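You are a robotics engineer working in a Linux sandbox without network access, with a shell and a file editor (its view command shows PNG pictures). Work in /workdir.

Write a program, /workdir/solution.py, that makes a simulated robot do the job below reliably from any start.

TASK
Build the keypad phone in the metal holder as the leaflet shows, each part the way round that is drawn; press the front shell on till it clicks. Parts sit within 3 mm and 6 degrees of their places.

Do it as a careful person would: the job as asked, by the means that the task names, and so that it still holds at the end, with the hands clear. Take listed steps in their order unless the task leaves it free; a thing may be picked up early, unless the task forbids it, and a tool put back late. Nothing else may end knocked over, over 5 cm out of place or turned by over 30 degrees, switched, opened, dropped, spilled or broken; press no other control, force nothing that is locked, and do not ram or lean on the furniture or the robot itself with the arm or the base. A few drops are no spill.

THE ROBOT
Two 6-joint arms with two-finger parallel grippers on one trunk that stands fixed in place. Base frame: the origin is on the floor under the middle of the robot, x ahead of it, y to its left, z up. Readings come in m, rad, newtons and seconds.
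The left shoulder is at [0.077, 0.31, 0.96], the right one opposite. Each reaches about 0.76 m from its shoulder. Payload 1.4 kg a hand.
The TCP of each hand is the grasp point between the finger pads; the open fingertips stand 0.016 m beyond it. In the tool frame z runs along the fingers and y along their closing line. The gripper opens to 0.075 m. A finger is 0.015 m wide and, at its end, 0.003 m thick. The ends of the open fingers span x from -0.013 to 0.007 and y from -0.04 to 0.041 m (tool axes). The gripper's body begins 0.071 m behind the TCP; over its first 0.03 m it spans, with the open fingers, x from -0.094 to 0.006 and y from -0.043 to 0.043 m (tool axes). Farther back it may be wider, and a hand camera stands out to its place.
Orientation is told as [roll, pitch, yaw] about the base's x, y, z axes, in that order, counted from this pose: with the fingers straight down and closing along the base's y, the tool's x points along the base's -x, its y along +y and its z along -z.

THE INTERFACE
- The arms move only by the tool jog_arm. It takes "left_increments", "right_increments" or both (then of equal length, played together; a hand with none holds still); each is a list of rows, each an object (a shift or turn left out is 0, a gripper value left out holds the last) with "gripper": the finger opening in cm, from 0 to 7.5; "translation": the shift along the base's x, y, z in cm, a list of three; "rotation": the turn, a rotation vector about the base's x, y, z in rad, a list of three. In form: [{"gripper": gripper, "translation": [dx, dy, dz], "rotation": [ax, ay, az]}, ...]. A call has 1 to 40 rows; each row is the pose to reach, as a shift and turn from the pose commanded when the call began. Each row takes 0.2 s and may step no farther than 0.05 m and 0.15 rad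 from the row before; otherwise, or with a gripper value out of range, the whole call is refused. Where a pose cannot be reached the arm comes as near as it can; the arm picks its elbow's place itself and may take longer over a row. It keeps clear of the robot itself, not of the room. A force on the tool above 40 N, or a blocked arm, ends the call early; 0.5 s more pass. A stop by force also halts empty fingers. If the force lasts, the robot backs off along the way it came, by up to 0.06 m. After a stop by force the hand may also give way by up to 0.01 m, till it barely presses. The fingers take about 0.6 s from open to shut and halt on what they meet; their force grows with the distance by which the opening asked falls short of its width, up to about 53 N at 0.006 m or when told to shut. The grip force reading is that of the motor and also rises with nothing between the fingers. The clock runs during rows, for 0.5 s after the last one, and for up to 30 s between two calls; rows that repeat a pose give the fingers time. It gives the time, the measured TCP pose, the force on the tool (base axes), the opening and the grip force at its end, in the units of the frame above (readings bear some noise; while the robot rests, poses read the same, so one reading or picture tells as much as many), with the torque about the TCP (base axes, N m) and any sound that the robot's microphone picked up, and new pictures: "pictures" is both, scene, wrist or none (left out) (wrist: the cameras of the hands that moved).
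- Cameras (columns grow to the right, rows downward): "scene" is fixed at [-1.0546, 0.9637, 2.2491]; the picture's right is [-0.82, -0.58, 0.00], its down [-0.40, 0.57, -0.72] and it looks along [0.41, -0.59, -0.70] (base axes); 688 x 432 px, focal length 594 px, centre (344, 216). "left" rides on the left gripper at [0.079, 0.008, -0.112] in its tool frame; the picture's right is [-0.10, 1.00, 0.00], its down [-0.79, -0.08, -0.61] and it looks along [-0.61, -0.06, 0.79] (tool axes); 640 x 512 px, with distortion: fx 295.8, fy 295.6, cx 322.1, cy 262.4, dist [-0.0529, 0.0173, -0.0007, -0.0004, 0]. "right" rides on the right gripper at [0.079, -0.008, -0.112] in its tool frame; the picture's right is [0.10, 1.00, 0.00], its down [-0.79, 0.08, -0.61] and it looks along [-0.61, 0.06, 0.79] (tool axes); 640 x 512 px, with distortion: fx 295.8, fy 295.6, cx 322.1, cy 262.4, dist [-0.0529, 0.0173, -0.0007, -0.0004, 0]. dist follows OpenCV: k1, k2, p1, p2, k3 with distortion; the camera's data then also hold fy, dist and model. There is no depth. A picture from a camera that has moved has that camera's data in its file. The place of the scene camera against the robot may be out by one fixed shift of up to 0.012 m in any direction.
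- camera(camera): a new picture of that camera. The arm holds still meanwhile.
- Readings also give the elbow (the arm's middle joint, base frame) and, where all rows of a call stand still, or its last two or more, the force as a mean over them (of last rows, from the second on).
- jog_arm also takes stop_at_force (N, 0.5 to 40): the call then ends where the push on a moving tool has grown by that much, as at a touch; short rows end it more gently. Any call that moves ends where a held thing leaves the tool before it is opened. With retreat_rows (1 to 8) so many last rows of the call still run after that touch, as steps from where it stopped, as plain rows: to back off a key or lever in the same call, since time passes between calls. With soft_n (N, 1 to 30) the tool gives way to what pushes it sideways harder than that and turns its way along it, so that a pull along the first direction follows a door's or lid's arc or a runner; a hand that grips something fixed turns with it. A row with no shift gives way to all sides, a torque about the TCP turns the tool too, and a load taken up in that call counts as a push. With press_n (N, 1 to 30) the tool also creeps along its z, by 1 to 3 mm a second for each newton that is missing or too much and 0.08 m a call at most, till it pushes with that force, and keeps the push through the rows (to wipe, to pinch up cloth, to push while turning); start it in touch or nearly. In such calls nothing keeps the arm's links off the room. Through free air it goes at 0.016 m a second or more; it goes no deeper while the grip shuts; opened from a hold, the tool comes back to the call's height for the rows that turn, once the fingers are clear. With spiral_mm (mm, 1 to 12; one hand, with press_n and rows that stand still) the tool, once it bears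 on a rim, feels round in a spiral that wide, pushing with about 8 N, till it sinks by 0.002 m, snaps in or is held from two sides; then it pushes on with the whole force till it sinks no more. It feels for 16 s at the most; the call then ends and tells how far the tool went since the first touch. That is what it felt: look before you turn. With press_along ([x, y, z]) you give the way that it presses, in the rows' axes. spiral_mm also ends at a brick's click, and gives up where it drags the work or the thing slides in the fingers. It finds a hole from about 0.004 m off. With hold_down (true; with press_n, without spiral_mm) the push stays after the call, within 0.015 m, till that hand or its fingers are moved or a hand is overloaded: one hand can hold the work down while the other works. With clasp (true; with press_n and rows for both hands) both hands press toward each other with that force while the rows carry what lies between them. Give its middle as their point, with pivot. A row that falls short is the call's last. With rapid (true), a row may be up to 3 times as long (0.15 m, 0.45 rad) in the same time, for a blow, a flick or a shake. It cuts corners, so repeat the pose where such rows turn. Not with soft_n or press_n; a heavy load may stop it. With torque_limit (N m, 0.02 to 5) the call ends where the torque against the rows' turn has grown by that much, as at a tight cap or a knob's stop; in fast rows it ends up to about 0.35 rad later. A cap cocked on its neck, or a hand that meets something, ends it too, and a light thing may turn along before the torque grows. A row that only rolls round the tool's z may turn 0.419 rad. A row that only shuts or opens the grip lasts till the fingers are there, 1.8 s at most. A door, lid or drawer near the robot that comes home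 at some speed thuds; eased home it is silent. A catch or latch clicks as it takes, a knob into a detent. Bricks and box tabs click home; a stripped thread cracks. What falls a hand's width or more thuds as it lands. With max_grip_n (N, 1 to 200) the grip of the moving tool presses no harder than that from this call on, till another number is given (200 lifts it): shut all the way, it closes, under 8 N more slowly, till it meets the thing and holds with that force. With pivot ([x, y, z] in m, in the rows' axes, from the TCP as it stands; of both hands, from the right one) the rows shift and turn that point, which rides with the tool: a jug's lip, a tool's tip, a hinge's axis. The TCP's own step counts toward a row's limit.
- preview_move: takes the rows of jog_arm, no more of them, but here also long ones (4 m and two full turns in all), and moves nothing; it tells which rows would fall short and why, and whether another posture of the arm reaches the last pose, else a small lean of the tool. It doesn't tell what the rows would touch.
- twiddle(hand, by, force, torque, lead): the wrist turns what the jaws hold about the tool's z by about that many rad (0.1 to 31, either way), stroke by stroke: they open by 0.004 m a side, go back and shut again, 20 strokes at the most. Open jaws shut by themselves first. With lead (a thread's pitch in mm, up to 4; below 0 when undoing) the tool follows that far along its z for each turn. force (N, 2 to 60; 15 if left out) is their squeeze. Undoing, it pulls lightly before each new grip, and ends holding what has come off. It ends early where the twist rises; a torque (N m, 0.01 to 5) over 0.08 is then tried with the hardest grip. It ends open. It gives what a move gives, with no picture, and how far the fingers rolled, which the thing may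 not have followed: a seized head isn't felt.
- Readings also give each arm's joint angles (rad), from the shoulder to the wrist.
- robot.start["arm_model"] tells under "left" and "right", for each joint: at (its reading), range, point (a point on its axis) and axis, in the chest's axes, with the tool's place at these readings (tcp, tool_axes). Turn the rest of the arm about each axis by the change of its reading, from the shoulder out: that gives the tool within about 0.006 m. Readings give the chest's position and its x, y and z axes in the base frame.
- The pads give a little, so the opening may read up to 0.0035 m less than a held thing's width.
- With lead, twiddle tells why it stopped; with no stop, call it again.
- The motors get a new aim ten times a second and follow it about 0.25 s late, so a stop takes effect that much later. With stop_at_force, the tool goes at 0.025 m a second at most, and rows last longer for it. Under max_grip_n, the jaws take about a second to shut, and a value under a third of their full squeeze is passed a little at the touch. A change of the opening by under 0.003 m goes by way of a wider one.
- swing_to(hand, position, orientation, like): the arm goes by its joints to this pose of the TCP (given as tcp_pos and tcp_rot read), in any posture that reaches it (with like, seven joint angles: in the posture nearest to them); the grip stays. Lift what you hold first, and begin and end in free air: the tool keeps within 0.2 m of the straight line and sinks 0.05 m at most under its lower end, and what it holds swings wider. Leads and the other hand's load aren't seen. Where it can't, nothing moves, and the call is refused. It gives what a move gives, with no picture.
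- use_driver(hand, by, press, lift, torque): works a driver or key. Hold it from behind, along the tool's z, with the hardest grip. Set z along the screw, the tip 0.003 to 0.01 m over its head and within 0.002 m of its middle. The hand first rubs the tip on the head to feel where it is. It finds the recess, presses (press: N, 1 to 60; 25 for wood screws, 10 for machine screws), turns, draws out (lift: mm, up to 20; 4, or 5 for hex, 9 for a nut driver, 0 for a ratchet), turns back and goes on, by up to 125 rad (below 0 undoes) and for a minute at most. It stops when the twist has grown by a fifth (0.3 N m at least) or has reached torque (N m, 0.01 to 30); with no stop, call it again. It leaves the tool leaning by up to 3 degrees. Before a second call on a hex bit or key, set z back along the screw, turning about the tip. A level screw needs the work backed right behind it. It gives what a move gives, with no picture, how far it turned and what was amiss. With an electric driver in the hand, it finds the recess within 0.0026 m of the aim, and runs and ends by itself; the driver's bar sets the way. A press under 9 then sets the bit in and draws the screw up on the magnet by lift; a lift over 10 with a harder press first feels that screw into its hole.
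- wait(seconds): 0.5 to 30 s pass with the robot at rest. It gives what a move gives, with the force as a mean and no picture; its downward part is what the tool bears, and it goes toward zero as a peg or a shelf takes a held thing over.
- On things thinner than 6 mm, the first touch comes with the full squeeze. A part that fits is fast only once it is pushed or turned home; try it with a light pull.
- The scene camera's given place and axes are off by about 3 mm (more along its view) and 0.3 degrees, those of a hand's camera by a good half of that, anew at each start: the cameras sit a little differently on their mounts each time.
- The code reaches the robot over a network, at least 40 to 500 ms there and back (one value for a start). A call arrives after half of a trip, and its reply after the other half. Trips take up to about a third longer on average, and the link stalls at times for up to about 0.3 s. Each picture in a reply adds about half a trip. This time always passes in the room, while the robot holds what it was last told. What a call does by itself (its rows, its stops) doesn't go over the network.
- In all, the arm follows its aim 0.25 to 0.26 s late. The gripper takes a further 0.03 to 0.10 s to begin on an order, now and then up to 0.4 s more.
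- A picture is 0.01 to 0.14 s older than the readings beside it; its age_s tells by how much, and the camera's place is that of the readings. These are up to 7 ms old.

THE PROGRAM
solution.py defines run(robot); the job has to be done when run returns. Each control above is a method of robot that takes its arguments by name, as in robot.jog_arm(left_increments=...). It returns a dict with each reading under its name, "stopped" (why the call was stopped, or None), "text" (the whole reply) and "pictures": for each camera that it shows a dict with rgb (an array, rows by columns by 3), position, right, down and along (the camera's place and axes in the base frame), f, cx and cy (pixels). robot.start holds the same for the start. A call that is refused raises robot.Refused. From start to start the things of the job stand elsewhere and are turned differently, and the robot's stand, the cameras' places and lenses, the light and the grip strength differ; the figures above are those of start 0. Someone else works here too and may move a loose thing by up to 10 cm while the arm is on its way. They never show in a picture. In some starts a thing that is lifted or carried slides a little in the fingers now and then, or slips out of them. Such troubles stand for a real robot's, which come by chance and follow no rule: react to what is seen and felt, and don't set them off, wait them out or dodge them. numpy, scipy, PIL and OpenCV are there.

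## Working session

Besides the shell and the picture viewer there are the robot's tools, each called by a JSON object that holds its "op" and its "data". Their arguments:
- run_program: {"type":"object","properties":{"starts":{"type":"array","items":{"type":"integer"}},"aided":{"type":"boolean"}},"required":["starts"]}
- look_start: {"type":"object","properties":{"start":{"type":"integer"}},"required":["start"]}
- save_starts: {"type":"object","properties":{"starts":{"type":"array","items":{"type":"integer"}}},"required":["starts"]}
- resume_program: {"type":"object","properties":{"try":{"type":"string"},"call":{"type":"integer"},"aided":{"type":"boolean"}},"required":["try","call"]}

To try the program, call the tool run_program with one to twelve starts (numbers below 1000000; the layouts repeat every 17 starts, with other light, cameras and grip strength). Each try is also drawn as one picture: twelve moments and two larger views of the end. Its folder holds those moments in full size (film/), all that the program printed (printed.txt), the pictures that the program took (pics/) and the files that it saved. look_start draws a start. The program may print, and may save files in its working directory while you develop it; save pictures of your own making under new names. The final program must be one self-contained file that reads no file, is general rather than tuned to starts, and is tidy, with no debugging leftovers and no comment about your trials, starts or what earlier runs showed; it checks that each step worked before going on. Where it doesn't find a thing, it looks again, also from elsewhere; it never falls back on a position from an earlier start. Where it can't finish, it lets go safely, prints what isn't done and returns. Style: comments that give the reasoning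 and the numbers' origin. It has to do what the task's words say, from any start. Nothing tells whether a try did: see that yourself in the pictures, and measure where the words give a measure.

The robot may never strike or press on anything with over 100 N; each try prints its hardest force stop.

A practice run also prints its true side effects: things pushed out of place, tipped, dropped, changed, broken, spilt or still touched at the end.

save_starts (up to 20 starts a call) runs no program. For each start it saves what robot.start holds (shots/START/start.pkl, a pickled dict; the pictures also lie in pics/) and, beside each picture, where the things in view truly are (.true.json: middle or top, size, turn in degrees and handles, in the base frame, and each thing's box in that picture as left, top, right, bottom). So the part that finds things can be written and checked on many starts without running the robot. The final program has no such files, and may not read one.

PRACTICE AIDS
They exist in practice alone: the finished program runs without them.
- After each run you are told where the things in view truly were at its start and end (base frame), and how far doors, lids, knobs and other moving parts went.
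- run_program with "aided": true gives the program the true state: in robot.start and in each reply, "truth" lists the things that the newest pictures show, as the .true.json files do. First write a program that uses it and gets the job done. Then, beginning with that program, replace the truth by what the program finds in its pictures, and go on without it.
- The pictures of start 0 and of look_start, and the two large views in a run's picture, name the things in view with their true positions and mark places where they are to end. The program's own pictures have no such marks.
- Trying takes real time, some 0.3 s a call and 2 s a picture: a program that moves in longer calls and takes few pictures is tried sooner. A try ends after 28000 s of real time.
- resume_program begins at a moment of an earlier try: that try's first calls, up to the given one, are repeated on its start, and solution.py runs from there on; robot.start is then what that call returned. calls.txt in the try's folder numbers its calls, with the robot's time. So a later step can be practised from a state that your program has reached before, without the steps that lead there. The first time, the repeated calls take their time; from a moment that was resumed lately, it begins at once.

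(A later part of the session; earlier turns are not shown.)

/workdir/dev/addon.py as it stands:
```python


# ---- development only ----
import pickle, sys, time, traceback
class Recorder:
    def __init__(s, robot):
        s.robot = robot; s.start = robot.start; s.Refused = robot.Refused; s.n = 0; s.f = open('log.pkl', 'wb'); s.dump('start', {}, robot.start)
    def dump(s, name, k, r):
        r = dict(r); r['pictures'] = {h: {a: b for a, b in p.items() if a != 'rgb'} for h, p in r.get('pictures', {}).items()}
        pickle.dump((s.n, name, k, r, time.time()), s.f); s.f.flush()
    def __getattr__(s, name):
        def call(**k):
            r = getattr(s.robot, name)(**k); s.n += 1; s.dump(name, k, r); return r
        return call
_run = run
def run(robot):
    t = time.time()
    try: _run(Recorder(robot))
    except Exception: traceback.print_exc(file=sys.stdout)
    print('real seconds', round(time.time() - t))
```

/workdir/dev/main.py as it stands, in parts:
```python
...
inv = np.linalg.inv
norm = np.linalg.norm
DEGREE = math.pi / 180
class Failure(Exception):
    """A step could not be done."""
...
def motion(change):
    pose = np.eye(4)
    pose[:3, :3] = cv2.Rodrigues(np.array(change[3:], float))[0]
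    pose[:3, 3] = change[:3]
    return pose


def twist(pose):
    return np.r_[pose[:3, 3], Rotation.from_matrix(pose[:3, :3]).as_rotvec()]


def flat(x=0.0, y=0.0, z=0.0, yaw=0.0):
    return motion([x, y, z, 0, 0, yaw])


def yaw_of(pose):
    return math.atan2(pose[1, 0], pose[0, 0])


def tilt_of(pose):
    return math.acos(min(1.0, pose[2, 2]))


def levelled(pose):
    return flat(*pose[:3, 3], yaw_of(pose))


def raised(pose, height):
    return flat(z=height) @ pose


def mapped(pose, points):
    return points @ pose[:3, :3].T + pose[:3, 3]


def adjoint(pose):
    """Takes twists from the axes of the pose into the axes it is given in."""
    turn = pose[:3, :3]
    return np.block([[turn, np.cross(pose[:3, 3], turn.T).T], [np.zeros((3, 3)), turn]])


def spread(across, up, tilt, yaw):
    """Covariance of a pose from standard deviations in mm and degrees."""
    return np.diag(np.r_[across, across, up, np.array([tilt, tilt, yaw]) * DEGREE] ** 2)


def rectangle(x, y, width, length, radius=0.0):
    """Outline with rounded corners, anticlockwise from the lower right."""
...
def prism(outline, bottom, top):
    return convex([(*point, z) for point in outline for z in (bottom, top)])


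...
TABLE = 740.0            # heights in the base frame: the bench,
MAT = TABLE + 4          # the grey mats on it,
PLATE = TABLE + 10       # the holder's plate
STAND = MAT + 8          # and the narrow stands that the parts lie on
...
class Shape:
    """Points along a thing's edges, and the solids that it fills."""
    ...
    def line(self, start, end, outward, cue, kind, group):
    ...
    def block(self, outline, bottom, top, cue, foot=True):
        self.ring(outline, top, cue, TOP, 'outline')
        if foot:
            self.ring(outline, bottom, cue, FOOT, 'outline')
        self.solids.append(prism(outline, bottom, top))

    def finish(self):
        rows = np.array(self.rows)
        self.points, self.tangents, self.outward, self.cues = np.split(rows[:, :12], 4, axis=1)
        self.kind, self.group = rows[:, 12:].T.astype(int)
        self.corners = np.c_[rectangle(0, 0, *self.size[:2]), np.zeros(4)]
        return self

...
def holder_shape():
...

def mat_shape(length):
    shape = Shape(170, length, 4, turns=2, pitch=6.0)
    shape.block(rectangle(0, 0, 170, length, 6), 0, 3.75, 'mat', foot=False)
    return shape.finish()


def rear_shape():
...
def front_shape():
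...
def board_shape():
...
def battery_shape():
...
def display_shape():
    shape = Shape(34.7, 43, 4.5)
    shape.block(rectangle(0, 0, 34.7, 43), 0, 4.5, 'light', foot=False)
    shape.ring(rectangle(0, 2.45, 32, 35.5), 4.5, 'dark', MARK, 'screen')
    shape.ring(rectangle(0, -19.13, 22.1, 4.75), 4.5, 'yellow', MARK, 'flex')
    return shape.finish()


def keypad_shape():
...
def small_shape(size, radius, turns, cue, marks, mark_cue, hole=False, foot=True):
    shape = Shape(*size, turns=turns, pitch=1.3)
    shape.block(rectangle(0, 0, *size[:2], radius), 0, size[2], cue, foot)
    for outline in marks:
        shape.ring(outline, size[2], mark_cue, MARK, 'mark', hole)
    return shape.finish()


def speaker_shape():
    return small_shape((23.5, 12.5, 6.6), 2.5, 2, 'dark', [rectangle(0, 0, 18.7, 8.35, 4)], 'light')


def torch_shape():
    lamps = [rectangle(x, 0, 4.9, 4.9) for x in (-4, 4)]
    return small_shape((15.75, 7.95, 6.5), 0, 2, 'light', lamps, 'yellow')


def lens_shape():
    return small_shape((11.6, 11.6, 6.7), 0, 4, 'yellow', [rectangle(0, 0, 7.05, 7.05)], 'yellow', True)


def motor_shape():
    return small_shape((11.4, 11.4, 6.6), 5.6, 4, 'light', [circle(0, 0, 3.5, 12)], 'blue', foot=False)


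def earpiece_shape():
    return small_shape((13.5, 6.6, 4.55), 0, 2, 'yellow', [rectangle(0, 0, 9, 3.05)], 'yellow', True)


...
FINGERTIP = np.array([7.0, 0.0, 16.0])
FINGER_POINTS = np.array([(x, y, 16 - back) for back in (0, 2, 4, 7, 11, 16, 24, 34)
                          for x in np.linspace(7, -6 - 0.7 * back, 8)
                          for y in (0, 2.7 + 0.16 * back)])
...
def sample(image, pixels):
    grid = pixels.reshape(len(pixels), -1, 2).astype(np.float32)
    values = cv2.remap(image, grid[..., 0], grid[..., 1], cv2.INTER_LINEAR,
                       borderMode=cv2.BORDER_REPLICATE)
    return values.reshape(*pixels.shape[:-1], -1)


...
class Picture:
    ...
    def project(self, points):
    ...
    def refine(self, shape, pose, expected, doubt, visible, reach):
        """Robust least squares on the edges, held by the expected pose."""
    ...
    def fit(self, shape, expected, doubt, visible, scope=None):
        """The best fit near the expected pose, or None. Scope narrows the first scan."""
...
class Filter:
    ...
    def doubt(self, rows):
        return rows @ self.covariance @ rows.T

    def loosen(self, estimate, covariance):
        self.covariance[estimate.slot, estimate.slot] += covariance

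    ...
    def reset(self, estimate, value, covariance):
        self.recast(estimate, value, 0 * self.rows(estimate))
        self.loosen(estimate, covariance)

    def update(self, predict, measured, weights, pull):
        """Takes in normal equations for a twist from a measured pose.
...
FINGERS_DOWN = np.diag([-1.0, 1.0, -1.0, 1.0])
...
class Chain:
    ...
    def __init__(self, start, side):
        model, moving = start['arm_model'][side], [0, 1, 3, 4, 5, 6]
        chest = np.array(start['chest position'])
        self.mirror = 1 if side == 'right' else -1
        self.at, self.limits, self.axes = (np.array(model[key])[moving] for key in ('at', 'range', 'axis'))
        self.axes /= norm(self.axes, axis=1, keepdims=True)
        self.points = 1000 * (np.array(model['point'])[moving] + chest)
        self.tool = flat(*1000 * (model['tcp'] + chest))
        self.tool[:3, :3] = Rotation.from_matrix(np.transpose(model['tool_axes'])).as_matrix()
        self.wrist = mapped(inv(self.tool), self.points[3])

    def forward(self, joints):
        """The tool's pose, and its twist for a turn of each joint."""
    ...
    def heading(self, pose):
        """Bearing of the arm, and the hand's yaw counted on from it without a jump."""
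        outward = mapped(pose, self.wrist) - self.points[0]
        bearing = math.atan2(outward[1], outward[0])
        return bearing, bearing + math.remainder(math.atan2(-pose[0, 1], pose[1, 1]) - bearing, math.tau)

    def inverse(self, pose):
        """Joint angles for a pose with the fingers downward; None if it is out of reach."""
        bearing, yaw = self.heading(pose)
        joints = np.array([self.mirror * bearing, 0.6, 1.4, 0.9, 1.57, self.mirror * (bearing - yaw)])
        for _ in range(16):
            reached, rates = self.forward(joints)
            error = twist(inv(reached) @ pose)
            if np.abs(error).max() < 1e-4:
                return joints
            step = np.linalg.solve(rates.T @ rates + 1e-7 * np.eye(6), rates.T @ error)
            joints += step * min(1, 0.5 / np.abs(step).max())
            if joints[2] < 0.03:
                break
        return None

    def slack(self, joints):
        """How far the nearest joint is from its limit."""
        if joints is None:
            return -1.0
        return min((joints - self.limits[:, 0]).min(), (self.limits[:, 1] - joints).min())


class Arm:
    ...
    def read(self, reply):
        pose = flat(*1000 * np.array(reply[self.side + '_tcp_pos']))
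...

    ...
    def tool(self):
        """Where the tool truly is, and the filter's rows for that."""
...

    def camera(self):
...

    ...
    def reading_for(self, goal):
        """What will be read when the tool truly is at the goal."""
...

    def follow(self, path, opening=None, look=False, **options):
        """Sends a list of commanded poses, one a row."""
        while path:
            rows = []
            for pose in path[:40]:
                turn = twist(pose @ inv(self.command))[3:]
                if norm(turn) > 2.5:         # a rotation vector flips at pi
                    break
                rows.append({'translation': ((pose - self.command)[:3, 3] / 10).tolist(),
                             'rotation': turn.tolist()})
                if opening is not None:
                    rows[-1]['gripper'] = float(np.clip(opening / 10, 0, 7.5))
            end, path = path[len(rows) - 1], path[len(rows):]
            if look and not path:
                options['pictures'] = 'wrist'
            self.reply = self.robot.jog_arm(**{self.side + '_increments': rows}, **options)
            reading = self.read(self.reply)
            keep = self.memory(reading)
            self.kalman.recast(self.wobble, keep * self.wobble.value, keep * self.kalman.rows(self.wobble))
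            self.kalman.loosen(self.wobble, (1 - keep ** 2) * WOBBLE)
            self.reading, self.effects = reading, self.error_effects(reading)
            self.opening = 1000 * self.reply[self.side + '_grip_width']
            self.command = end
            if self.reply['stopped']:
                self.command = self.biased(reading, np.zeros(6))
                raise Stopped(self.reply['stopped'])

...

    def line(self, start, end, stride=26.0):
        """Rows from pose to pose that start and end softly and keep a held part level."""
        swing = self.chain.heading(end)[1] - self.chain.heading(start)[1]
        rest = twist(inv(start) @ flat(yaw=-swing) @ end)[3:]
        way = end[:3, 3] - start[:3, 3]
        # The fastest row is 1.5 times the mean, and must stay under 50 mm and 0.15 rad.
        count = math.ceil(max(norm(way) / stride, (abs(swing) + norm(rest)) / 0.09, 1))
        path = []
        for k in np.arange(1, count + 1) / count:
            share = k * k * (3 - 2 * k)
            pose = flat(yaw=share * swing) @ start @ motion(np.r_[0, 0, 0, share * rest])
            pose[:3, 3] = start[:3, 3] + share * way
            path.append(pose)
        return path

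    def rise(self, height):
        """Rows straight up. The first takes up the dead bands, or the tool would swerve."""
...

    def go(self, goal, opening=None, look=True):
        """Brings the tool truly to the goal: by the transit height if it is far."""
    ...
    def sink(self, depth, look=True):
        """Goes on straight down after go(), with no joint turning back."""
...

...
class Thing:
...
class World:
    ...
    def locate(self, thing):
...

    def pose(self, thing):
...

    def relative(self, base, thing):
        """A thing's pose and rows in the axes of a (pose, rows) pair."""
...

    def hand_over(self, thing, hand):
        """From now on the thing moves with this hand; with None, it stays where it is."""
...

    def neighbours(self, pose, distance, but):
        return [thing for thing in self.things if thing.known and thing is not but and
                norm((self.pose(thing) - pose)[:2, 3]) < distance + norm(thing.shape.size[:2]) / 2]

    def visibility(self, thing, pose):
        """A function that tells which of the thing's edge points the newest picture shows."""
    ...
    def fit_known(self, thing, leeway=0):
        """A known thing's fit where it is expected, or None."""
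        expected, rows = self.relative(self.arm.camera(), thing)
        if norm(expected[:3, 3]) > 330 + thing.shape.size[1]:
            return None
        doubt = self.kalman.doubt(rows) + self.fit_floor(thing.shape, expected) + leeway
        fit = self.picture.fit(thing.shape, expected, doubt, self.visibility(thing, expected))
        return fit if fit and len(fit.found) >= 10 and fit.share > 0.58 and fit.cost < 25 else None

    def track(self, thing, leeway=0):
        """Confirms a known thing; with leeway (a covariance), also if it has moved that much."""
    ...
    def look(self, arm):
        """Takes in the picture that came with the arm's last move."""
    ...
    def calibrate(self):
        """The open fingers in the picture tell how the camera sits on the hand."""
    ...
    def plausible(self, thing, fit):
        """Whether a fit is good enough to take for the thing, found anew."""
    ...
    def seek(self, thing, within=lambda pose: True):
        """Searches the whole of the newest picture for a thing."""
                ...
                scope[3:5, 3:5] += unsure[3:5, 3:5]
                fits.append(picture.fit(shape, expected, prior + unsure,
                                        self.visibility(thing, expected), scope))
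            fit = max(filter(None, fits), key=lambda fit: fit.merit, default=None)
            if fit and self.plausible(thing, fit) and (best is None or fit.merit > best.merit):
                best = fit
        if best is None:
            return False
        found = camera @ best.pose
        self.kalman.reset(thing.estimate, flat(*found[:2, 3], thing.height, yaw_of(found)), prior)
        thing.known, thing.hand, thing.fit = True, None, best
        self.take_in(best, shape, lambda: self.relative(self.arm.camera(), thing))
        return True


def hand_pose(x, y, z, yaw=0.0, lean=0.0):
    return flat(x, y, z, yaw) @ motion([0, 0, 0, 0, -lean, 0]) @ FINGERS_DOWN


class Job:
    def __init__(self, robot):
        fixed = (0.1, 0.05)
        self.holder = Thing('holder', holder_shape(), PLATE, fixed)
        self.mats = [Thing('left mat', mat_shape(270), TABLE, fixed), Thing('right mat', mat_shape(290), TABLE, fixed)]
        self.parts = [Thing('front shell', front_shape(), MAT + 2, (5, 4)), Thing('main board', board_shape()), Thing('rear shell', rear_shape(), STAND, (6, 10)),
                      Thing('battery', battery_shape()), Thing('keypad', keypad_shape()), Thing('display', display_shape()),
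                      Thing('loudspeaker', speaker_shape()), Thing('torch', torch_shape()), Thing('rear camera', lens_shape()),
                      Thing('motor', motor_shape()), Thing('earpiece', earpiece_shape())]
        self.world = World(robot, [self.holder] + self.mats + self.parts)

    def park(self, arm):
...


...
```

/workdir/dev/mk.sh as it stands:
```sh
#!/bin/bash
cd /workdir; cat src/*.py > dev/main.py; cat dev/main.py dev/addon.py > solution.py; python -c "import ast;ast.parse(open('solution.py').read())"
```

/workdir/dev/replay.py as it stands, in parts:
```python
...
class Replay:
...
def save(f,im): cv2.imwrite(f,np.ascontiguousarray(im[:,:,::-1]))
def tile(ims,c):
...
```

View /workdir/runs/009_start1/film.png

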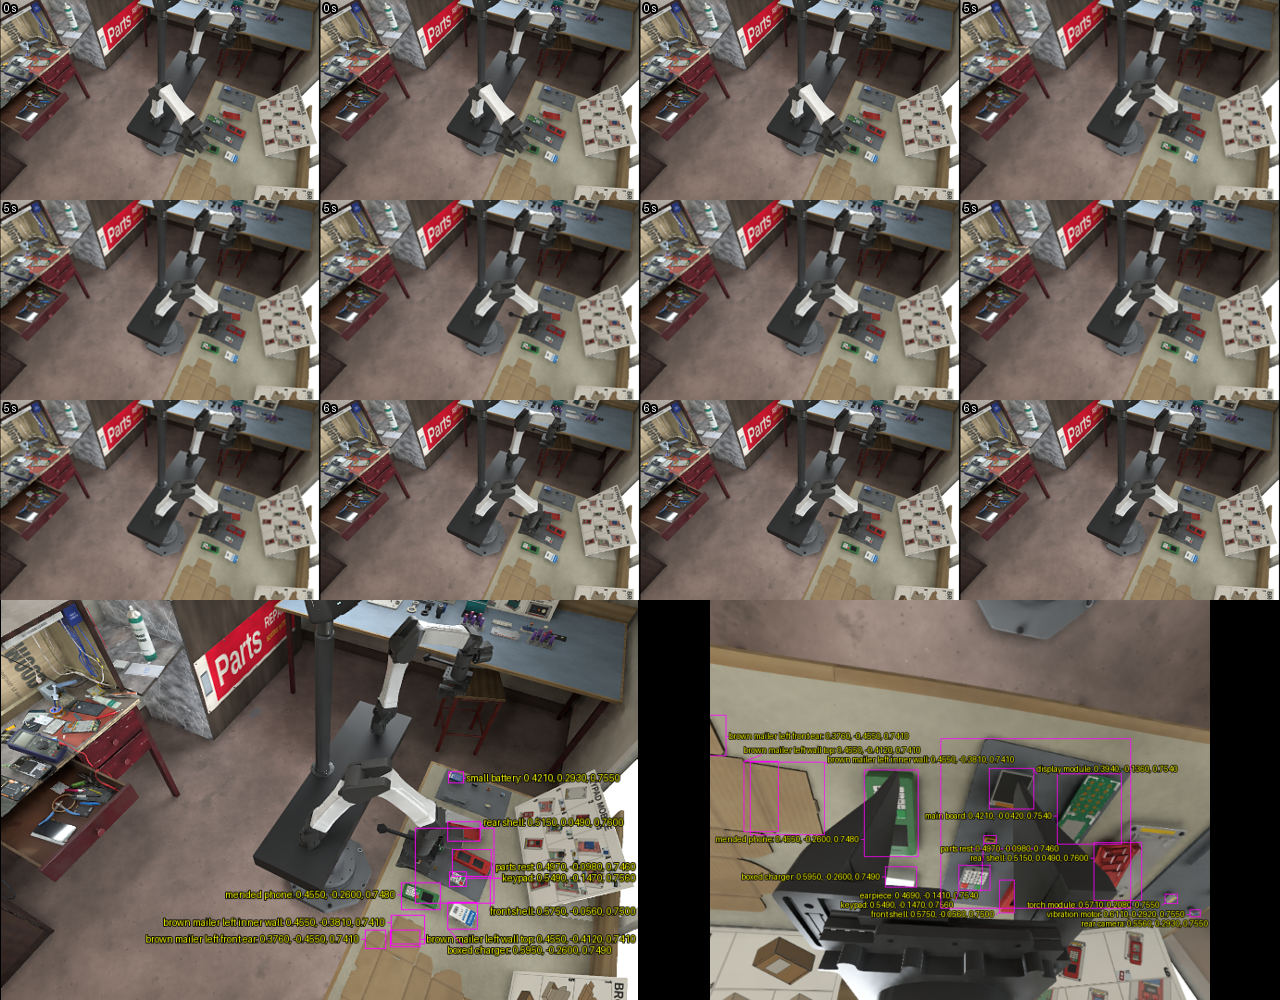

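```bash
cd /workdir; bash dev/mk.sh; cd dev; cat > t_stands.py <<'E'
from replay import *
from main import *
ims=[]
for run,view in (('008_start16',3),('008_start0',1),('008_start4',1),('008_start8',3)):
    R=Replay(run); job=Job(R); w=job.world; left,right=w.arms
    job.park(right); arm=left; best=[]
    for k,(x,y,lean) in enumerate(((270, 150, 0), (390, 170, 0.05), (500, 150, 0.3), (450, 20, 0.2), (330, 30, 0.0))):
        arm.go(hand_pose(x,y,885,0,lean),75); w.look(arm); w.calibrate()
        for th in (job.holder,job.mats[0]):
            if not th.known: w.seek(th,(lambda p:p[1,3]>30) if th is job.mats[0] else (lambda p:True))
        if k==view:
            m=w.pose(job.mats[0]); m=m if m[0,1]>0 else m@flat(yaw=math.pi)
            xs=np.arange(-100,100,.4); ys=np.arange(150,-150,-.4)
            P=np.stack([*np.meshgrid(xs,ys),np.full((len(ys),len(xs)),12.)],-1)
            im=sample(w.picture.rgb,w.picture.project(mapped(inv(arm.camera()[0])@m,P)))
            im=np.clip((im-30)*2,0,255).astype(np.uint8)
            for v in range(-100,101,20): cv2.line(im,(int((v+100)/.4),0),(int((v+100)/.4),750),(255,255,0) if v==0 else (90,90,0))
            for v in range(-140,141,20): cv2.line(im,(0,int((150-v)/.4)),(500,int((150-v)/.4)),(255,255,0) if v==0 else (90,90,0))
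            ims.append(im)
save('/tmp/a.png',tile(ims,4))
E
python t_stands.py
```

```text
(no output)
```

View /tmp/a.png

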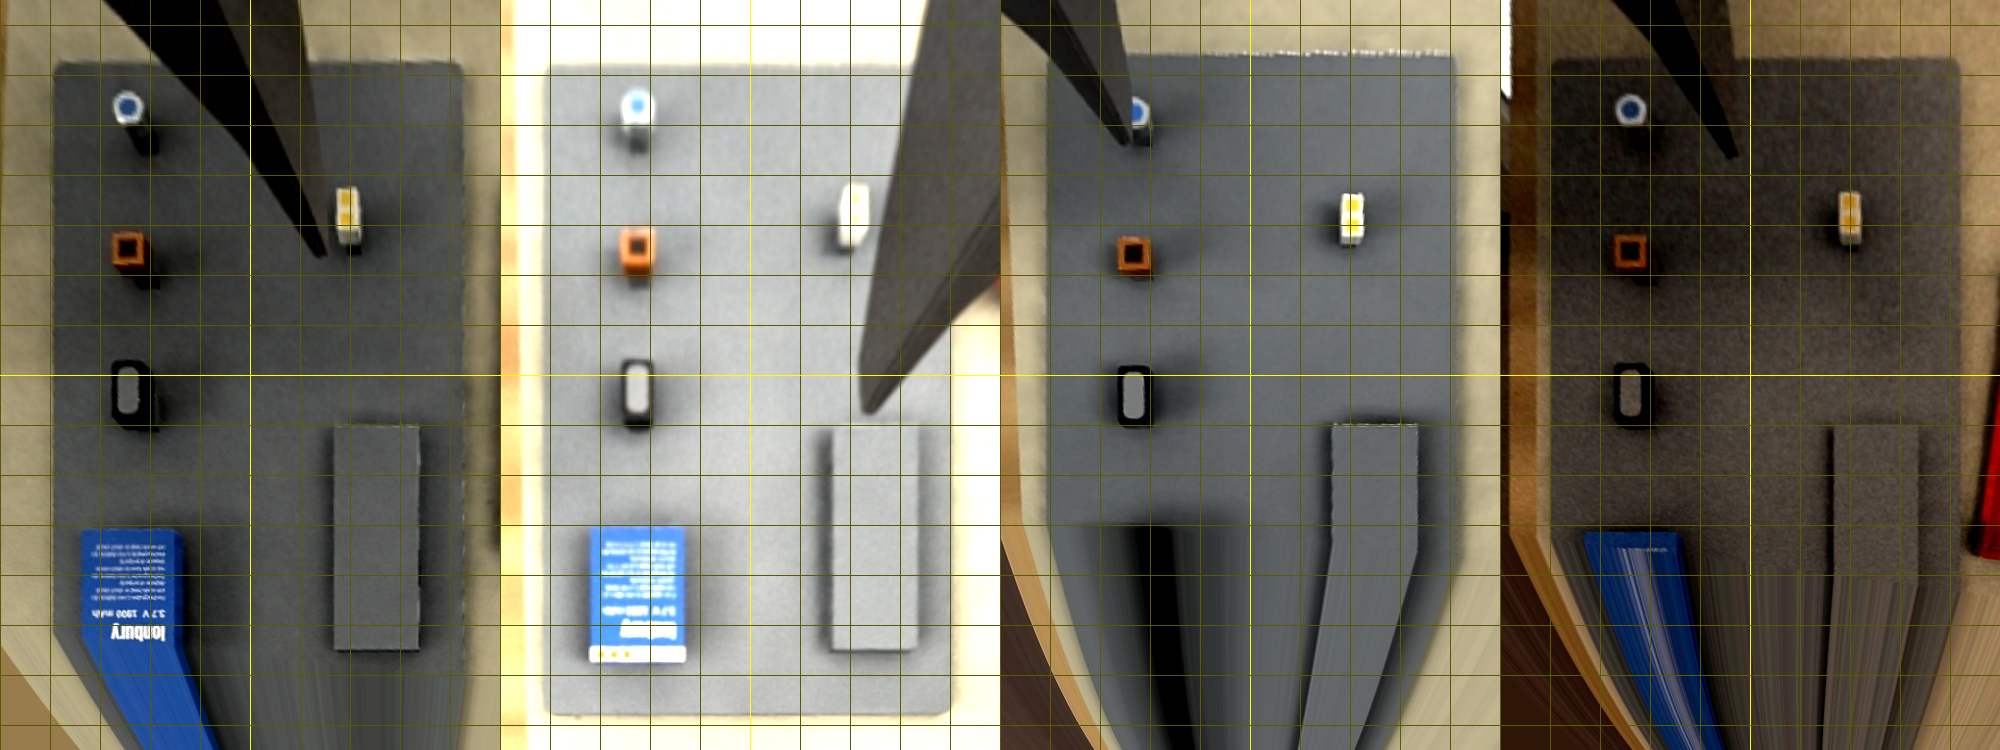

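```bash
cd /workdir; python - <<'E'
import re
def sub(f,a,b,n=1):
    s=open(f).read(); assert s.count(a)>=1,(f,a); open(f,'w').write(s.replace(a,b) if n==0 else s.replace(a,b,n))
sub('src/b_shapes.py','''def mat_shape(length):
    shape = Shape(170, length, 4, turns=2, pitch=6.0)
    shape.block(rectangle(0, 0, 170, length, 6), 0, 3.75, 'mat', foot=False)
    return shape.finish()
''','''def mat_shape(length, stands):
    """A mat with its stands (x, y, width, length); its y points away from the robot."""
    shape = Shape(170, length, 4, turns=2, pitch=6.0)
    shape.block(rectangle(0, 0, 170, length, 6), 0, 3.75, 'mat', foot=False)
    shape.solids += [prism(rectangle(*stand), 3.75, STAND - TABLE) for stand in stands]
    return shape.finish()
''')
sub('src/b_shapes.py',"small_shape((11.4, 11.4, 6.6), 5.6, 4,","small_shape((11.4, 11.4, 6.6), 5.6, 4,")
sub('src/d_arm.py','''        bearing, yaw = self.heading(pose)
        joints = np.array(''','''        bearing, yaw = self.heading(pose)
        if abs(yaw - bearing) > 2.3 or norm(mapped(pose, self.wrist) - self.points[1]) > self.span + 45:
            return None
        joints = np.array(''')
sub('src/d_arm.py','''        self.wrist = mapped(inv(self.tool), self.points[3])
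''','''        self.wrist = mapped(inv(self.tool), self.points[3])
        self.span = norm(np.diff(self.points[1:4], axis=0), axis=1).sum()
''')
sub('src/d_arm.py','''    def follow(self, path, opening=None, look=False, **options):
        """Sends a list of commanded poses, one a row."""
        while path:
            rows = []
            for pose in path[:40]:
                turn = twist(pose @ inv(self.command))[3:]
                if norm(turn) > 2.5:         # a rotation vector flips at pi
                    break
                rows.append({'translation': ((pose - self.command)[:3, 3] / 10).tolist(),
                             'rotation': turn.tolist()})
                if opening is not None:
                    rows[-1]['gripper'] = float(np.clip(opening / 10, 0, 7.5))
''','''    def row(self, pose):
        return {'translation': ((pose - self.command)[:3, 3] / 10).tolist(),
                'rotation': twist(pose @ inv(self.command))[3:].tolist()}

    def is_clear(self, goal):
        """Asks the robot whether the hand keeps clear of its body at and above a goal."""
        reading = self.reading_for(goal)
        path = self.line(self.command, raised(reading, 55), coarse=4)
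        path.append(flat(-6, 0, -6) @ reading)       # commands lie that far from readings
        reply = self.robot.preview_move(**{self.side + '_increments': list(map(self.row, path))})
        return 'every row is in reach' in reply['text']

    def follow(self, path, opening=None, look=False, **options):
        """Sends a list of commanded poses, one a row."""
        while path:
            # A call has 40 rows at most, and its rotation vectors must not flip at pi.
            rows = list(itertools.takewhile(lambda row: norm(row['rotation']) < 2.5, map(self.row, path[:40])))
            if opening is not None:
                rows = [dict(row, gripper=float(np.clip(opening / 10, 0, 7.5))) for row in rows]
''')
sub('src/d_arm.py','def line(self, start, end, stride=26.0):','def line(self, start, end, stride=26.0, coarse=1):')
sub('src/d_arm.py','count = math.ceil(max(norm(way) / stride, (abs(swing) + norm(rest)) / 0.09, 1))','count = math.ceil(max(norm(way) / stride, (abs(swing) + norm(rest)) / 0.09, 1) / coarse)')
sub('src/e_world.py','''        return fit if fit and len(fit.found) >= 10 and fit.share > 0.58 and fit.cost < 25 else None
''','''        if not fit or len(fit.found) < 10 or fit.share < 0.58 or fit.cost > 25:
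            return None
        # Sought more than some 9 mm around, a few edges may fit anything.
        return fit if np.trace(doubt[:2, :2]) < 2 * 3 ** 2 or self.plausible(thing, fit) else None
''')
E
cat > dev/mk.sh <<'E'
#!/bin/bash
# main.py: the clean program; solution.py: the same with debug lines and the recorder
cd /workdir; cat src/*.py > dev/dbg.py; grep -v '#D$' dev/dbg.py > dev/main.py
if [ "$1" = final ]; then cp dev/main.py solution.py; else cat dev/dbg.py dev/addon.py > solution.py; fi
python -c "import ast;ast.parse(open('solution.py').read());ast.parse(open('dev/main.py').read())"
E
cat > src/f_plan.py <<'E'


# --------------------------------------------------------------------------
# Choosing how to move a part.
# --------------------------------------------------------------------------

LEANS = np.arange(0, 41, 5) * DEGREE     # beyond 40 degrees the camera comes too low
PAD = np.array([(x, 0, 16 - back) for back in np.arange(0, 12, 0.5)
                for x in np.arange(7, -6 - 0.7 * back, -0.5)])
BENCH = np.array([[0, 0, 1, -TABLE]])


def hand_pose(x, y, z, yaw=0.0, lean=0.0):
    """Fingers down, and leaning so that they point away from the camera's side."""
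    return flat(x, y, z, yaw) @ motion([0, 0, 0, 0, -lean, 0]) @ FINGERS_DOWN


class Grip:
    """A way to hold a part: where the tool is in the part's axes."""

    def __init__(self, quarter, lean, width, top, tip, along):
        self.width, self.lean, self.tip = width, lean, tip
        pose = hand_pose(0, 0, 0, 0, lean)
        pose = raised(pose, tip - mapped(pose, FINGERTIP)[2])
        pad = mapped(pose, PAD)
        # The stretch of the pads that touches the part lies around the point along it.
        self.pose = flat(yaw=quarter * math.pi / 2) @ flat(along - pad[pad[:, 2] < top, 0].mean()) @ pose
        self.cost = 0.0


class Part(Thing):
    def __init__(self, name, shape, parent, seat, entry, holds, **lying):
        super().__init__(name, shape, **lying)
        self.parent, self.seat = parent, flat(*seat)
        self.entry = entry           # how high over its seat it must be to pass the guides
        self.home = None             # (mat, pose on it) where it is laid out
        self.rests = []              # (thing, pose on it) where it can wait for a new grip
        self.installed = False
        self.grips = []
        # A hold is the fingertips' height over the underside, then for holds off
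        # the middle: how far off, and the width and height of what is gripped.
        for rank, (tip, *other) in enumerate(holds):
            for quarter, lean in itertools.product(range(4), LEANS):
                along, width, top = other or (0, shape.size[1 - quarter % 2], shape.size[2])
                if width < 60 and (quarter % 2 or not other):
                    self.grips.append(Grip(quarter, lean, width, top, tip, along))
                    self.grips[-1].cost = rank + 0.3 * abs(lean / DEGREE - 10) / 5


class Move:
    """Taking a part with a grip to a pose on another thing."""

    def __init__(self, arm, grip, gap, base, place, cost):
        self.arm, self.grip, self.gap = arm, grip, gap
        self.base, self.place, self.cost = base, place, cost


class Planner:
    def __init__(self, world):
        self.world = world

    def room(self, part, pose, grip, gap, solids):
        """How far the fingers, opened by the gap, stay from everything beside them."""
        points = np.concatenate([(FINGER_POINTS + [0, grip.width / 2 + out, 0]) * [1, side, 1]
                                 for side in (-1, 1) for out in (0, gap)])
        points = mapped(pose @ grip.pose, points)
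        room = 9.0
        for solid in solids:
            distances = points @ solid[:, :3].T + solid[:, 3]
            # Heights are known better, and a soft arm may brush a top: 0.3 mm do there.
            distances[:, solid[:, 2] > 0.9] *= 5
            room = min(room, distances.max(1).min())
        return room

    def options(self, part, pose, gaps):
        """The cost and the fingers' gap for each arm and grip that can hold the part at a pose."""
        solids = [BENCH]
        for thing in self.world.neighbours(pose, 110, part):
            solids += [solid @ inv(self.world.pose(thing)) for solid in thing.shape.solids]
        options = {}
        for grip in part.grips:
            slacks = {}
            for arm in self.world.arms:
                joints = arm.chain.inverse(raised(pose @ grip.pose, 25))
                if arm.chain.slack(joints) > 0.09 and joints[2] > 0.4:
                    # Near a joint's end, or with a straight elbow, the arm is hard to steer.
                    slacks[arm] = 0.1 / arm.chain.slack(joints) + 4 * max(0, 0.9 - joints[2])
            if slacks:
                room, gap = max((min(self.room(part, pose, grip, gap, solids), gap + 1), gap) for gap in gaps)
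                if room > 0.7:
                    options.update({(arm, grip): (cost + 3 * max(0, 2.2 - room) + 0.3 * (max(gaps) - gap), gap)
                                    for arm, cost in slacks.items()})
        return options

    def moves(self, part, start, taking, base, place):
        """All moves from a pose with these options to a place, the best first."""
        end = self.world.pose(base) @ place
        leaving = self.options(part, end, [1.6])
        turn = abs(yaw_of(inv(start) @ end))
        return sorted((Move(*key, taking[key][1], base, place,
                            key[1].cost + taking[key][0] + leaving[key][0] + 0.3 * turn)
                       for key in taking if key in leaving), key=lambda move: move.cost)

    def plan(self, part, start):
        """The next move: into the seat if one grip does it, or else onto a rest."""
        is_clear = functools.cache(lambda arm, grip, pose: arm.is_clear(np.frombuffer(pose).reshape(4, 4) @ grip.pose))

        def first_clear(moves, start):
            for move in moves:
                ends = (start, self.world.pose(move.base) @ move.place)
                if all(is_clear(move.arm, move.grip, end.tobytes()) for end in ends):
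                    return move
            return None

        def seating(start):
            taking = self.options(part, start, [1.6, 2.5, 4.5])
            seats = [part.seat @ flat(yaw=math.tau * k / part.shape.turns) for k in range(part.shape.turns)]
            moves = [move for seat in seats for move in self.moves(part, start, taking, part.parent, seat)]
            return sorted(moves, key=lambda move: move.cost), taking

        moves, taking = seating(start)
        best = first_clear(moves, start)
        limit = best.cost if best else math.inf
        for base, place in part.rests if limit > 6 else ():
            if base.known:
                rest = self.world.pose(base) @ place
                first, second = self.moves(part, start, taking, base, place), seating(rest)[0]
                if first and second and first[0].cost + second[0].cost + 4 < limit:
                    first, second = first_clear(first, start), first_clear(second, rest)
                    if first and second and first.cost + second.cost + 4 < limit:
                        best, limit = first, first.cost + second.cost + 4
        if best is None:
            raise Failure(f'no grip on the {part.name} takes it to its seat')
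        return best
E
git rm -q --cached src/f_job.py 2>/dev/null; rm src/f_job.py
cat > src/g_job.py <<'E'


# --------------------------------------------------------------------------
# The job.
# --------------------------------------------------------------------------

GRIP_FORCE = 15          # N; the parts weigh a few grams
MOVED = spread(4, 1.5, 3, 7)             # how far a thing that was nudged is sought around its place
SLID = np.diag([2.5, 0.3, 2.5, 0.03, 0.12, 0.03]) ** 2   # how a part can slide between the pads (tool axes)


class Setback(Failure):
    """A step went wrong in a way that another try can mend."""


def lay_out():
    """The holder, the mats, and the parts in the leaflet's order."""
    fixed = (0.1, 0.05)
    holder = Thing('holder', holder_shape(), PLATE, fixed)
    rear = Part('rear shell', rear_shape(), holder, (0, 0, 0), 4,
                [(0.6,), (1.4,), (6, 53, 50, 12), (6, -53, 50, 12)], lying=(6, 10))
    board = Part('main board', board_shape(), rear, (0, 0, 8.7), 3.5, [(-3,), (0.3,)])
    battery = Part('battery', battery_shape(), rear, (0, -24.05, 1.2), 3, [(2.9,), (3.6,)])
    torch = Part('torch', torch_shape(), rear, (0, 48.15, 1.2), 3, [(2.9,), (3.6,)])
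    speaker = Part('loudspeaker', speaker_shape(), rear, (0, 14.1, 1.2), 3, [(2.9,), (3.6,)])
    motor = Part('motor', motor_shape(), rear, (9.5, 32.1, 1.2), 3, [(2.9,), (3.6,)])
    lens = Part('rear camera', lens_shape(), rear, (-9.5, 32.1, 1.2), 3, [(2.9,), (3.6,)])
    earpiece = Part('earpiece', earpiece_shape(), board, (0, 49.5, 1.25), 2, [(1.9,), (0.8,)])
    display = Part('display', display_shape(), board, (0, 20.3, 1.25), 2, [(0.8,), (1.9,)])
    keypad = Part('keypad', keypad_shape(), board, (0, -29, 1.25), 2, [(0.8,), (1.9,)])
    front = Part('front shell', front_shape(), rear, (0, 0, 4), 9, [(6,), (8.6,)], height=MAT + 2, lying=(5, 4))
    mats = []
    for name, length, homes in (
            ('left mat', 270, {rear: (50, -65), battery: (-45, -90), speaker: (-45, -10), lens: (-45, 45),
                               motor: (-45, 100), torch: (40, 60)}),
            ('right mat', 290, {board: (-50, -80), display: (45, -100), earpiece: (45, -25), keypad: (45, 55),
                                front: (-50, 75)})):
        stands = [(*home, *(0.7 * part.shape.size[[1, 0] if part in (speaker, torch) else [0, 1]]))
                  for part, home in homes.items() if part is not front]
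        mats.append(Thing(name, mat_shape(length, stands), TABLE, fixed))
        for part, home in homes.items():
            part.home = mats[-1], flat(*home, STAND - TABLE)
    crosswise = [flat(yaw=side * angle * DEGREE) for side in (-1, 1) for angle in (90, 78, 102, 66, 114)]
    rear.rests = [(holder, turn) for turn in crosswise]
    for part, stand in ((battery, battery), (display, display), (front, board), (board, board), (keypad, keypad)):
        part.rests = [(stand.home[0], stand.home[1] @ turn) for turn in crosswise]
    return holder, mats, [rear, battery, torch, speaker, motor, lens, board, earpiece, display, keypad, front]


class Job:
    def __init__(self, robot):
        self.robot = robot
        self.holder, self.mats, self.parts = lay_out()
        # Large things are sought first: they explain edges that small ones might be taken for.
        by_size = sorted(self.parts, key=lambda part: -norm(part.shape.size))
        self.world = World(robot, [self.holder] + by_size[:3] + self.mats + by_size[3:])
        self.planner = Planner(self.world)
        self.busy = list(self.world.arms)        # the arms that are not parked

    def park(self, arm):
        arm.go(hand_pose(280, -430 * arm.chain.mirror, 920), look=False)
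        self.busy.remove(arm)

    def go(self, arm, goal, opening=None):
        """Moves one arm, with the other out of its way, and looks."""
        for other in [other for other in self.busy if other is not arm]:
            self.park(other)
        self.busy = [arm]
        arm.go(goal, opening)
        self.look(arm)
        self.note('go', twist(inv(arm.tool()[0]) @ goal)[:3] @ goal[:3, :3].T * -1)  #D

    def note(self, *words):  #D
        np.set_printoptions(precision=2, suppress=True, linewidth=200)  #D
        print(f'[{self.robot.n} {self.world.arm.reply["time"]:.0f}s {self.world.arm.side[0]}]', *words, '|', ' '.join(f'{t.name[:6]}:{t.fit.share:.2f}/{t.fit.cost:.0f}' for t in self.world.things if t.fit))  #D
#D
    def look(self, arm):
        self.world.look(arm)
        if arm.opening > 8 and not any(part.hand is arm for part in self.parts):
            self.world.calibrate()

    # ---- finding ----

    def view(self, point, distance, arm=None):
        """Looks at a point along the fingers, from a distance; False if no arm gets there."""
        arms = [arm] if arm else sorted(self.world.arms, key=lambda arm: norm(point[:2] - arm.chain.points[0, :2]))
        for arm, lean in itertools.product(arms, LEANS):
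            outward = point[:2] - arm.chain.points[0, :2]
            goal = hand_pose(*point, 0.6 * math.atan2(outward[1], outward[0]), lean) @ flat(z=-distance)
            joints = arm.chain.inverse(goal)
            if arm.chain.slack(joints) > 0.1 and joints[2] > 0.6 and arm.is_clear(goal):
                self.go(arm, goal, 75)
                return True
        return False

    def is_free(self, thing, pose):
        """Whether a thing that is sought can lie at a pose."""
        if thing in self.mats:
            return self.holder.known and (pose[1, 3] > self.world.pose(self.holder)[1, 3]) == (thing is self.mats[0])
        return not any(norm((self.world.pose(other) - pose)[:2, 3]) < 5 for other in self.parts
                       if other.known and other.fit and norm(other.shape.size) < 30)

    def notice(self):
        """Seeks all that is still unknown in the newest picture."""
        for thing in self.world.things:
            if not thing.known and self.world.seek(thing, functools.partial(self.is_free, thing)):
                self.note('found', thing.name, self.world.pose(thing)[:3, 3], round(yaw_of(self.world.pose(thing)) / DEGREE, 1), round(tilt_of(self.world.pose(thing)) / DEGREE, 1), thing.fit.shares)  #D
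                pass

    def find(self, thing, around):
        """Looks over the bench, outward from a point, from high up and then from nearer."""
        grid = [np.array([x, y, STAND]) for x in (270, 380, 490, 590) for y in range(-280, 321, 150)]
        grid.sort(key=lambda point: norm(point - around))
        views = [(around, 130), (around, 65)] + [(point, 130) for point in grid[:4]]
        views += [(point, 65) for point in grid[:6]] + [(point, 110) for point in grid[4:]]
        for point, distance in views:
            if not thing.known and self.view(point, distance):
                self.notice()
        if not thing.known:
            raise Failure(f'the {thing.name} is nowhere to be seen')

    def survey(self):
        """Each arm learns its errors at the holder, then looks over its mat."""
        self.find(self.holder, np.array([430, 30, STAND]))
        for arm in sorted(self.world.arms, key=lambda arm: arm not in self.busy):
            for ahead, aside in ((0, 0), (-70, 140), (50, 140)):
                if self.view(self.world.pose(self.holder)[:3, 3] + [ahead, -aside * arm.chain.mirror, 0], 130, arm):
                    self.notice()

    # ---- moving a part ----

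    def lying(self, part):
        """A loose part's pose. A tilt within the fit's errors is taken for none."""
        pose = self.world.pose(part)
        return levelled(pose) if tilt_of(pose) < 3 * DEGREE else pose

    def confirm(self, part):
        """Makes sure that the newest picture shows a loose part where it is thought to be."""
        if not part.fit and not self.world.track(part, MOVED):
            part.known = False
            self.notice()
            raise Setback(f'the {part.name} is not where it was')

    def confirm_held(self, part):
        """Makes sure that the part is in the hand, and measures it anew if it has slid."""
        if part.hand.opening < 0.5 * min(part.shape.size[:2]):
            raise Setback(f'the {part.name} has slipped out')
        if not part.fit or part.fit.cost > 14:
            into_part = adjoint(inv(part.estimate.value))
            if not self.world.track(part, into_part @ SLID @ into_part.T):
                raise Setback(f'the {part.name} is not to be seen in the fingers')
            self.note('slid', twist(inv(self.grip.pose) @ inv(part.estimate.value)))  #D

    def pick(self, part, move):
        arm, grip, world = move.arm, move.grip, self.world
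        self.grip = grip  #D
        opening = min(75, grip.width + 2 * move.gap)
        planned = self.lying(part)
        self.go(arm, raised(planned @ grip.pose, 50), max(opening, 40))
        self.confirm(part)
        if np.abs(mapped(planned, part.shape.corners) - mapped(self.lying(part), part.shape.corners)).max() > 8:
            raise Setback(f'the {part.name} has moved')

        def miss():
            """Where the fingertips are, from where they should be (the grip's heading and up)."""
            goal = self.lying(part) @ grip.pose
            return (mapped(arm.tool()[0], FINGERTIP) - mapped(goal, FINGERTIP)) @ flat(yaw=yaw_of(goal))[:3, :3]

        hover = part.shape.size[2] - grip.tip + 3 + 60 * tilt_of(self.lying(part))
        self.go(arm, raised(self.lying(part) @ grip.pose, hover + 6), opening)
        for _ in range(4):
            self.confirm(part)
            self.go(arm, raised(self.lying(part) @ grip.pose, hover))
            self.note('hover', miss())  #D
            if abs(miss()[0]) < 1.2 and abs(miss()[1]) < 0.25 * move.gap + 0.3:
                break
        for _ in range(4):
            self.confirm(part)
            if miss()[2] > 0.35:
                arm.sink(miss()[2])
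                self.look(arm)
            elif miss()[2] < -0.6 or norm(miss()[:2]) > 2:
                self.go(arm, self.lying(part) @ grip.pose)
            else:
                break
            self.note('down', miss())  #D
        else:
            if abs(miss()[2]) > 0.9:
                raise Setback(f'the fingers do not get down around the {part.name}')
        world.hand_over(part, arm)
        arm.grip(0, max_grip_n=GRIP_FORCE)
        self.note('shut', round(arm.opening, 2), grip.width, arm.reply[arm.side + '_finger_force'])  #D
        if not grip.width - 4.5 < arm.opening < grip.width + 2.5:
            raise Setback(f'the fingers did not close on the {part.name}')
        world.centre(part, grip.pose)
        before = part.estimate.value  #D
        arm.follow(arm.rise(22), look=True)
        self.look(arm)
        self.confirm_held(part)
        self.note('lifted', round(arm.opening, 2), twist(inv(grip.pose) @ inv(part.estimate.value)), twist(inv(before) @ part.estimate.value))  #D

    def offsets(self, part, base, place):
        """Where the corners of the part's underside are, from their places."""
        corners = part.shape.corners
        return mapped(inv(self.world.pose(base) @ place) @ self.world.pose(part), corners) - corners

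    def put(self, part, move):
        arm, world = move.arm, self.world

        def approach(height):
            self.go(arm, raised(world.pose(move.base) @ move.place @ inv(part.estimate.value), height))
            self.confirm_held(part)

        def miss():
            offsets = self.offsets(part, move.base, move.place)
            return norm(offsets[:, :2], axis=1).max(), offsets[:, 2].mean()

        seating = move.base is part.parent and abs(move.place[1, 0]) < 0.01 or part.shape.turns == 4
        hover = (part.entry if seating else 0) + 2
        approach(hover + 16)
        approach(hover + 4)
        for attempt in range(9):
            approach(hover)
            self.note('hover', self.offsets(part, move.base, move.place).mean(0), np.array(miss()), np.sqrt(np.diag(world.kalman.doubt(world.relative(world.locate(move.base), part)[1]))[:3]))  #D
            if miss()[0] > (0.45 + 0.06 * attempt if seating else 2):
                continue
            for _ in range(2):
                arm.sink(miss()[1] + 0.7)
                self.look(arm)
                self.confirm_held(part)
                self.note('sunk', self.offsets(part, move.base, move.place).mean(0), np.array(miss()), arm.reply[arm.side + '_ft_force'])  #D
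                if miss()[1] < 0.4:
                    break
            if miss()[1] < 1.0 and miss()[0] < (1.0 if seating else 3):
                break
        else:
            raise Setback(f'the {part.name} does not go into its place')
        world.hand_over(part, None)
        arm.grip(max(arm.opening, move.grip.width) + 3.2)
        world.kalman.loosen(part.estimate, spread(0.5, 0.6, 2, 1.5))
        world.kalman.loosen(move.base.estimate, spread(0.1, 0.02, 0.02, 0.1))
        arm.follow(arm.rise(25), look=True)
        self.look(arm)
        return seating

    def check_seat(self, part, move):
        """Looks at a part that was put in from a second side: one view cannot tell high from near."""
        self.view(self.world.pose(part)[:3, 3], 45, move.arm)
        self.confirm(part)
        offsets = self.offsets(part, move.base, move.place)
        self.note('seat', part.name, offsets.mean(0), norm(offsets[:, :2], axis=1).max().round(2), offsets[:, 2])  #D
        if norm(offsets[:, :2], axis=1).max() > 1.6 or offsets[:, 2].max() > 1.8:
            raise Setback(f'the {part.name} is not down in its seat')
        part.installed = True

    def let_go(self, part):
        """After a setback: puts down what is still held, and raises the hand."""
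        arm = self.world.arm
        if part.hand:
            self.world.hand_over(part, None)
            self.world.kalman.loosen(part.estimate, MOVED)
            arm.grip(arm.opening + 4)
        arm.follow(arm.rise(30), look=True)
        self.look(arm)

    def install(self, part):
        for _ in range(8):
            try:
                mat, home = part.home
                self.find(part, self.world.pose(part)[:3, 3] if part.estimate.value[2, 3] else
                          (self.world.pose(mat) @ home)[:3, 3])
                move = self.planner.plan(part, self.lying(part))
                self.note('PLAN', part.name, move.arm.side, 'lean', round(move.grip.lean / DEGREE), 'tip', move.grip.tip, 'width', move.grip.width, 'gap', move.gap, 'to', move.base.name, round(yaw_of(move.place) / DEGREE), 'yaw', round(move.arm.chain.heading(self.lying(part) @ move.grip.pose)[1] / DEGREE), 'cost', round(move.cost, 1))  #D
                self.pick(part, move)
                if self.put(part, move):
                    return self.check_seat(part, move)
            except (Setback, Stopped) as setback:
                print(f'Trying again: {setback}.')
                self.let_go(part)
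        raise Failure(f'the {part.name} could not be fitted')


def run(robot):
    job = Job(robot)
    job.survey()
    for part in job.parts:
        job.install(part)
    for arm in list(job.busy):
        job.park(arm)
E
python - <<'E'
def sub(f,a,b):
    s=open(f).read(); assert s.count(a)==1,(f,a); open(f,'w').write(s.replace(a,b))
sub('/workdir/src/e_world.py','''    def neighbours(self''','''    def centre(self, part, grip):
        """Closing fingers push a part into their middle and turn it flat against them."""
        into_part = adjoint(inv(part.estimate.value))
        self.kalman.loosen(part.estimate, into_part @ np.diag([0.3, 3, 0.2, 0.05, 0.015, 0.1]) ** 2 @ into_part.T)
        squeeze = into_part @ np.diag([50, 0.15, 50, 0.015, 1, 0.008]) ** 2 @ into_part.T
        self.kalman.update(lambda: (part.estimate.value, self.kalman.rows(part.estimate)),
                           inv(grip), inv(squeeze), np.zeros(6))

    def neighbours(self''')
sub('/workdir/src/e_world.py','''        found = camera @ best.pose
        self.kalman.reset(''','''        found = camera @ best.pose
        if shape.turns > 1:      # of the ways round that look the same, the one that points away from the robot
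            turn = flat(yaw=-round((yaw_of(found) + math.pi / 2) * shape.turns / math.tau) * math.tau / shape.turns)
            expected = best.pose @ turn
            best = picture.refine(shape, expected, expected, prior, self.visibility(thing, expected), 2)
            if best is None:
                return False
            found = camera @ best.pose
        self.kalman.reset(''')
sub('/workdir/src/b_shapes.py',"small_shape((11.4, 11.4, 6.6), 5.6, 4,","small_shape((11.4, 11.4, 6.6), 5.6, 72,")
E
grep -n "turns" src/*.py
```

```text
src/b_shapes.py:26:    def __init__(self, width, length, height, turns=1, pitch=2.0):
src/b_shapes.py:28:        self.turns = turns       # how many ways round it looks the same
src/b_shapes.py:87:    shape = Shape(170, length, 4, turns=2, pitch=6.0)
src/b_shapes.py:166:def small_shape(size, radius, turns, cue, marks, mark_cue, hole=False, foot=True):
src/b_shapes.py:167:    shape = Shape(*size, turns=turns, pitch=1.3)
src/c_vision.py:203:        yaws = np.linspace(0, math.tau / shape.turns,
src/c_vision.py:204:                           math.ceil(math.pi * radius / cell / shape.turns), endpoint=False)
src/d_arm.py:242:        """Joint turns for each mm straight down."""
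src/e_world.py:163:            for yaw in (0, math.pi) if shape.turns == 1 else (0,):
src/e_world.py:179:        if shape.turns > 1:      # of the ways round that look the same, the one that points away from the robot
src/e_world.py:180:            turn = flat(yaw=-round((yaw_of(found) + math.pi / 2) * shape.turns / math.tau) * math.tau / shape.turns)
src/f_plan.py:117:            seats = [part.seat @ flat(yaw=math.tau * k / part.shape.turns) for k in range(part.shape.turns)]
src/g_job.py:218:        seating = move.base is part.parent and abs(move.place[1, 0]) < 0.01 or part.shape.turns == 4
```

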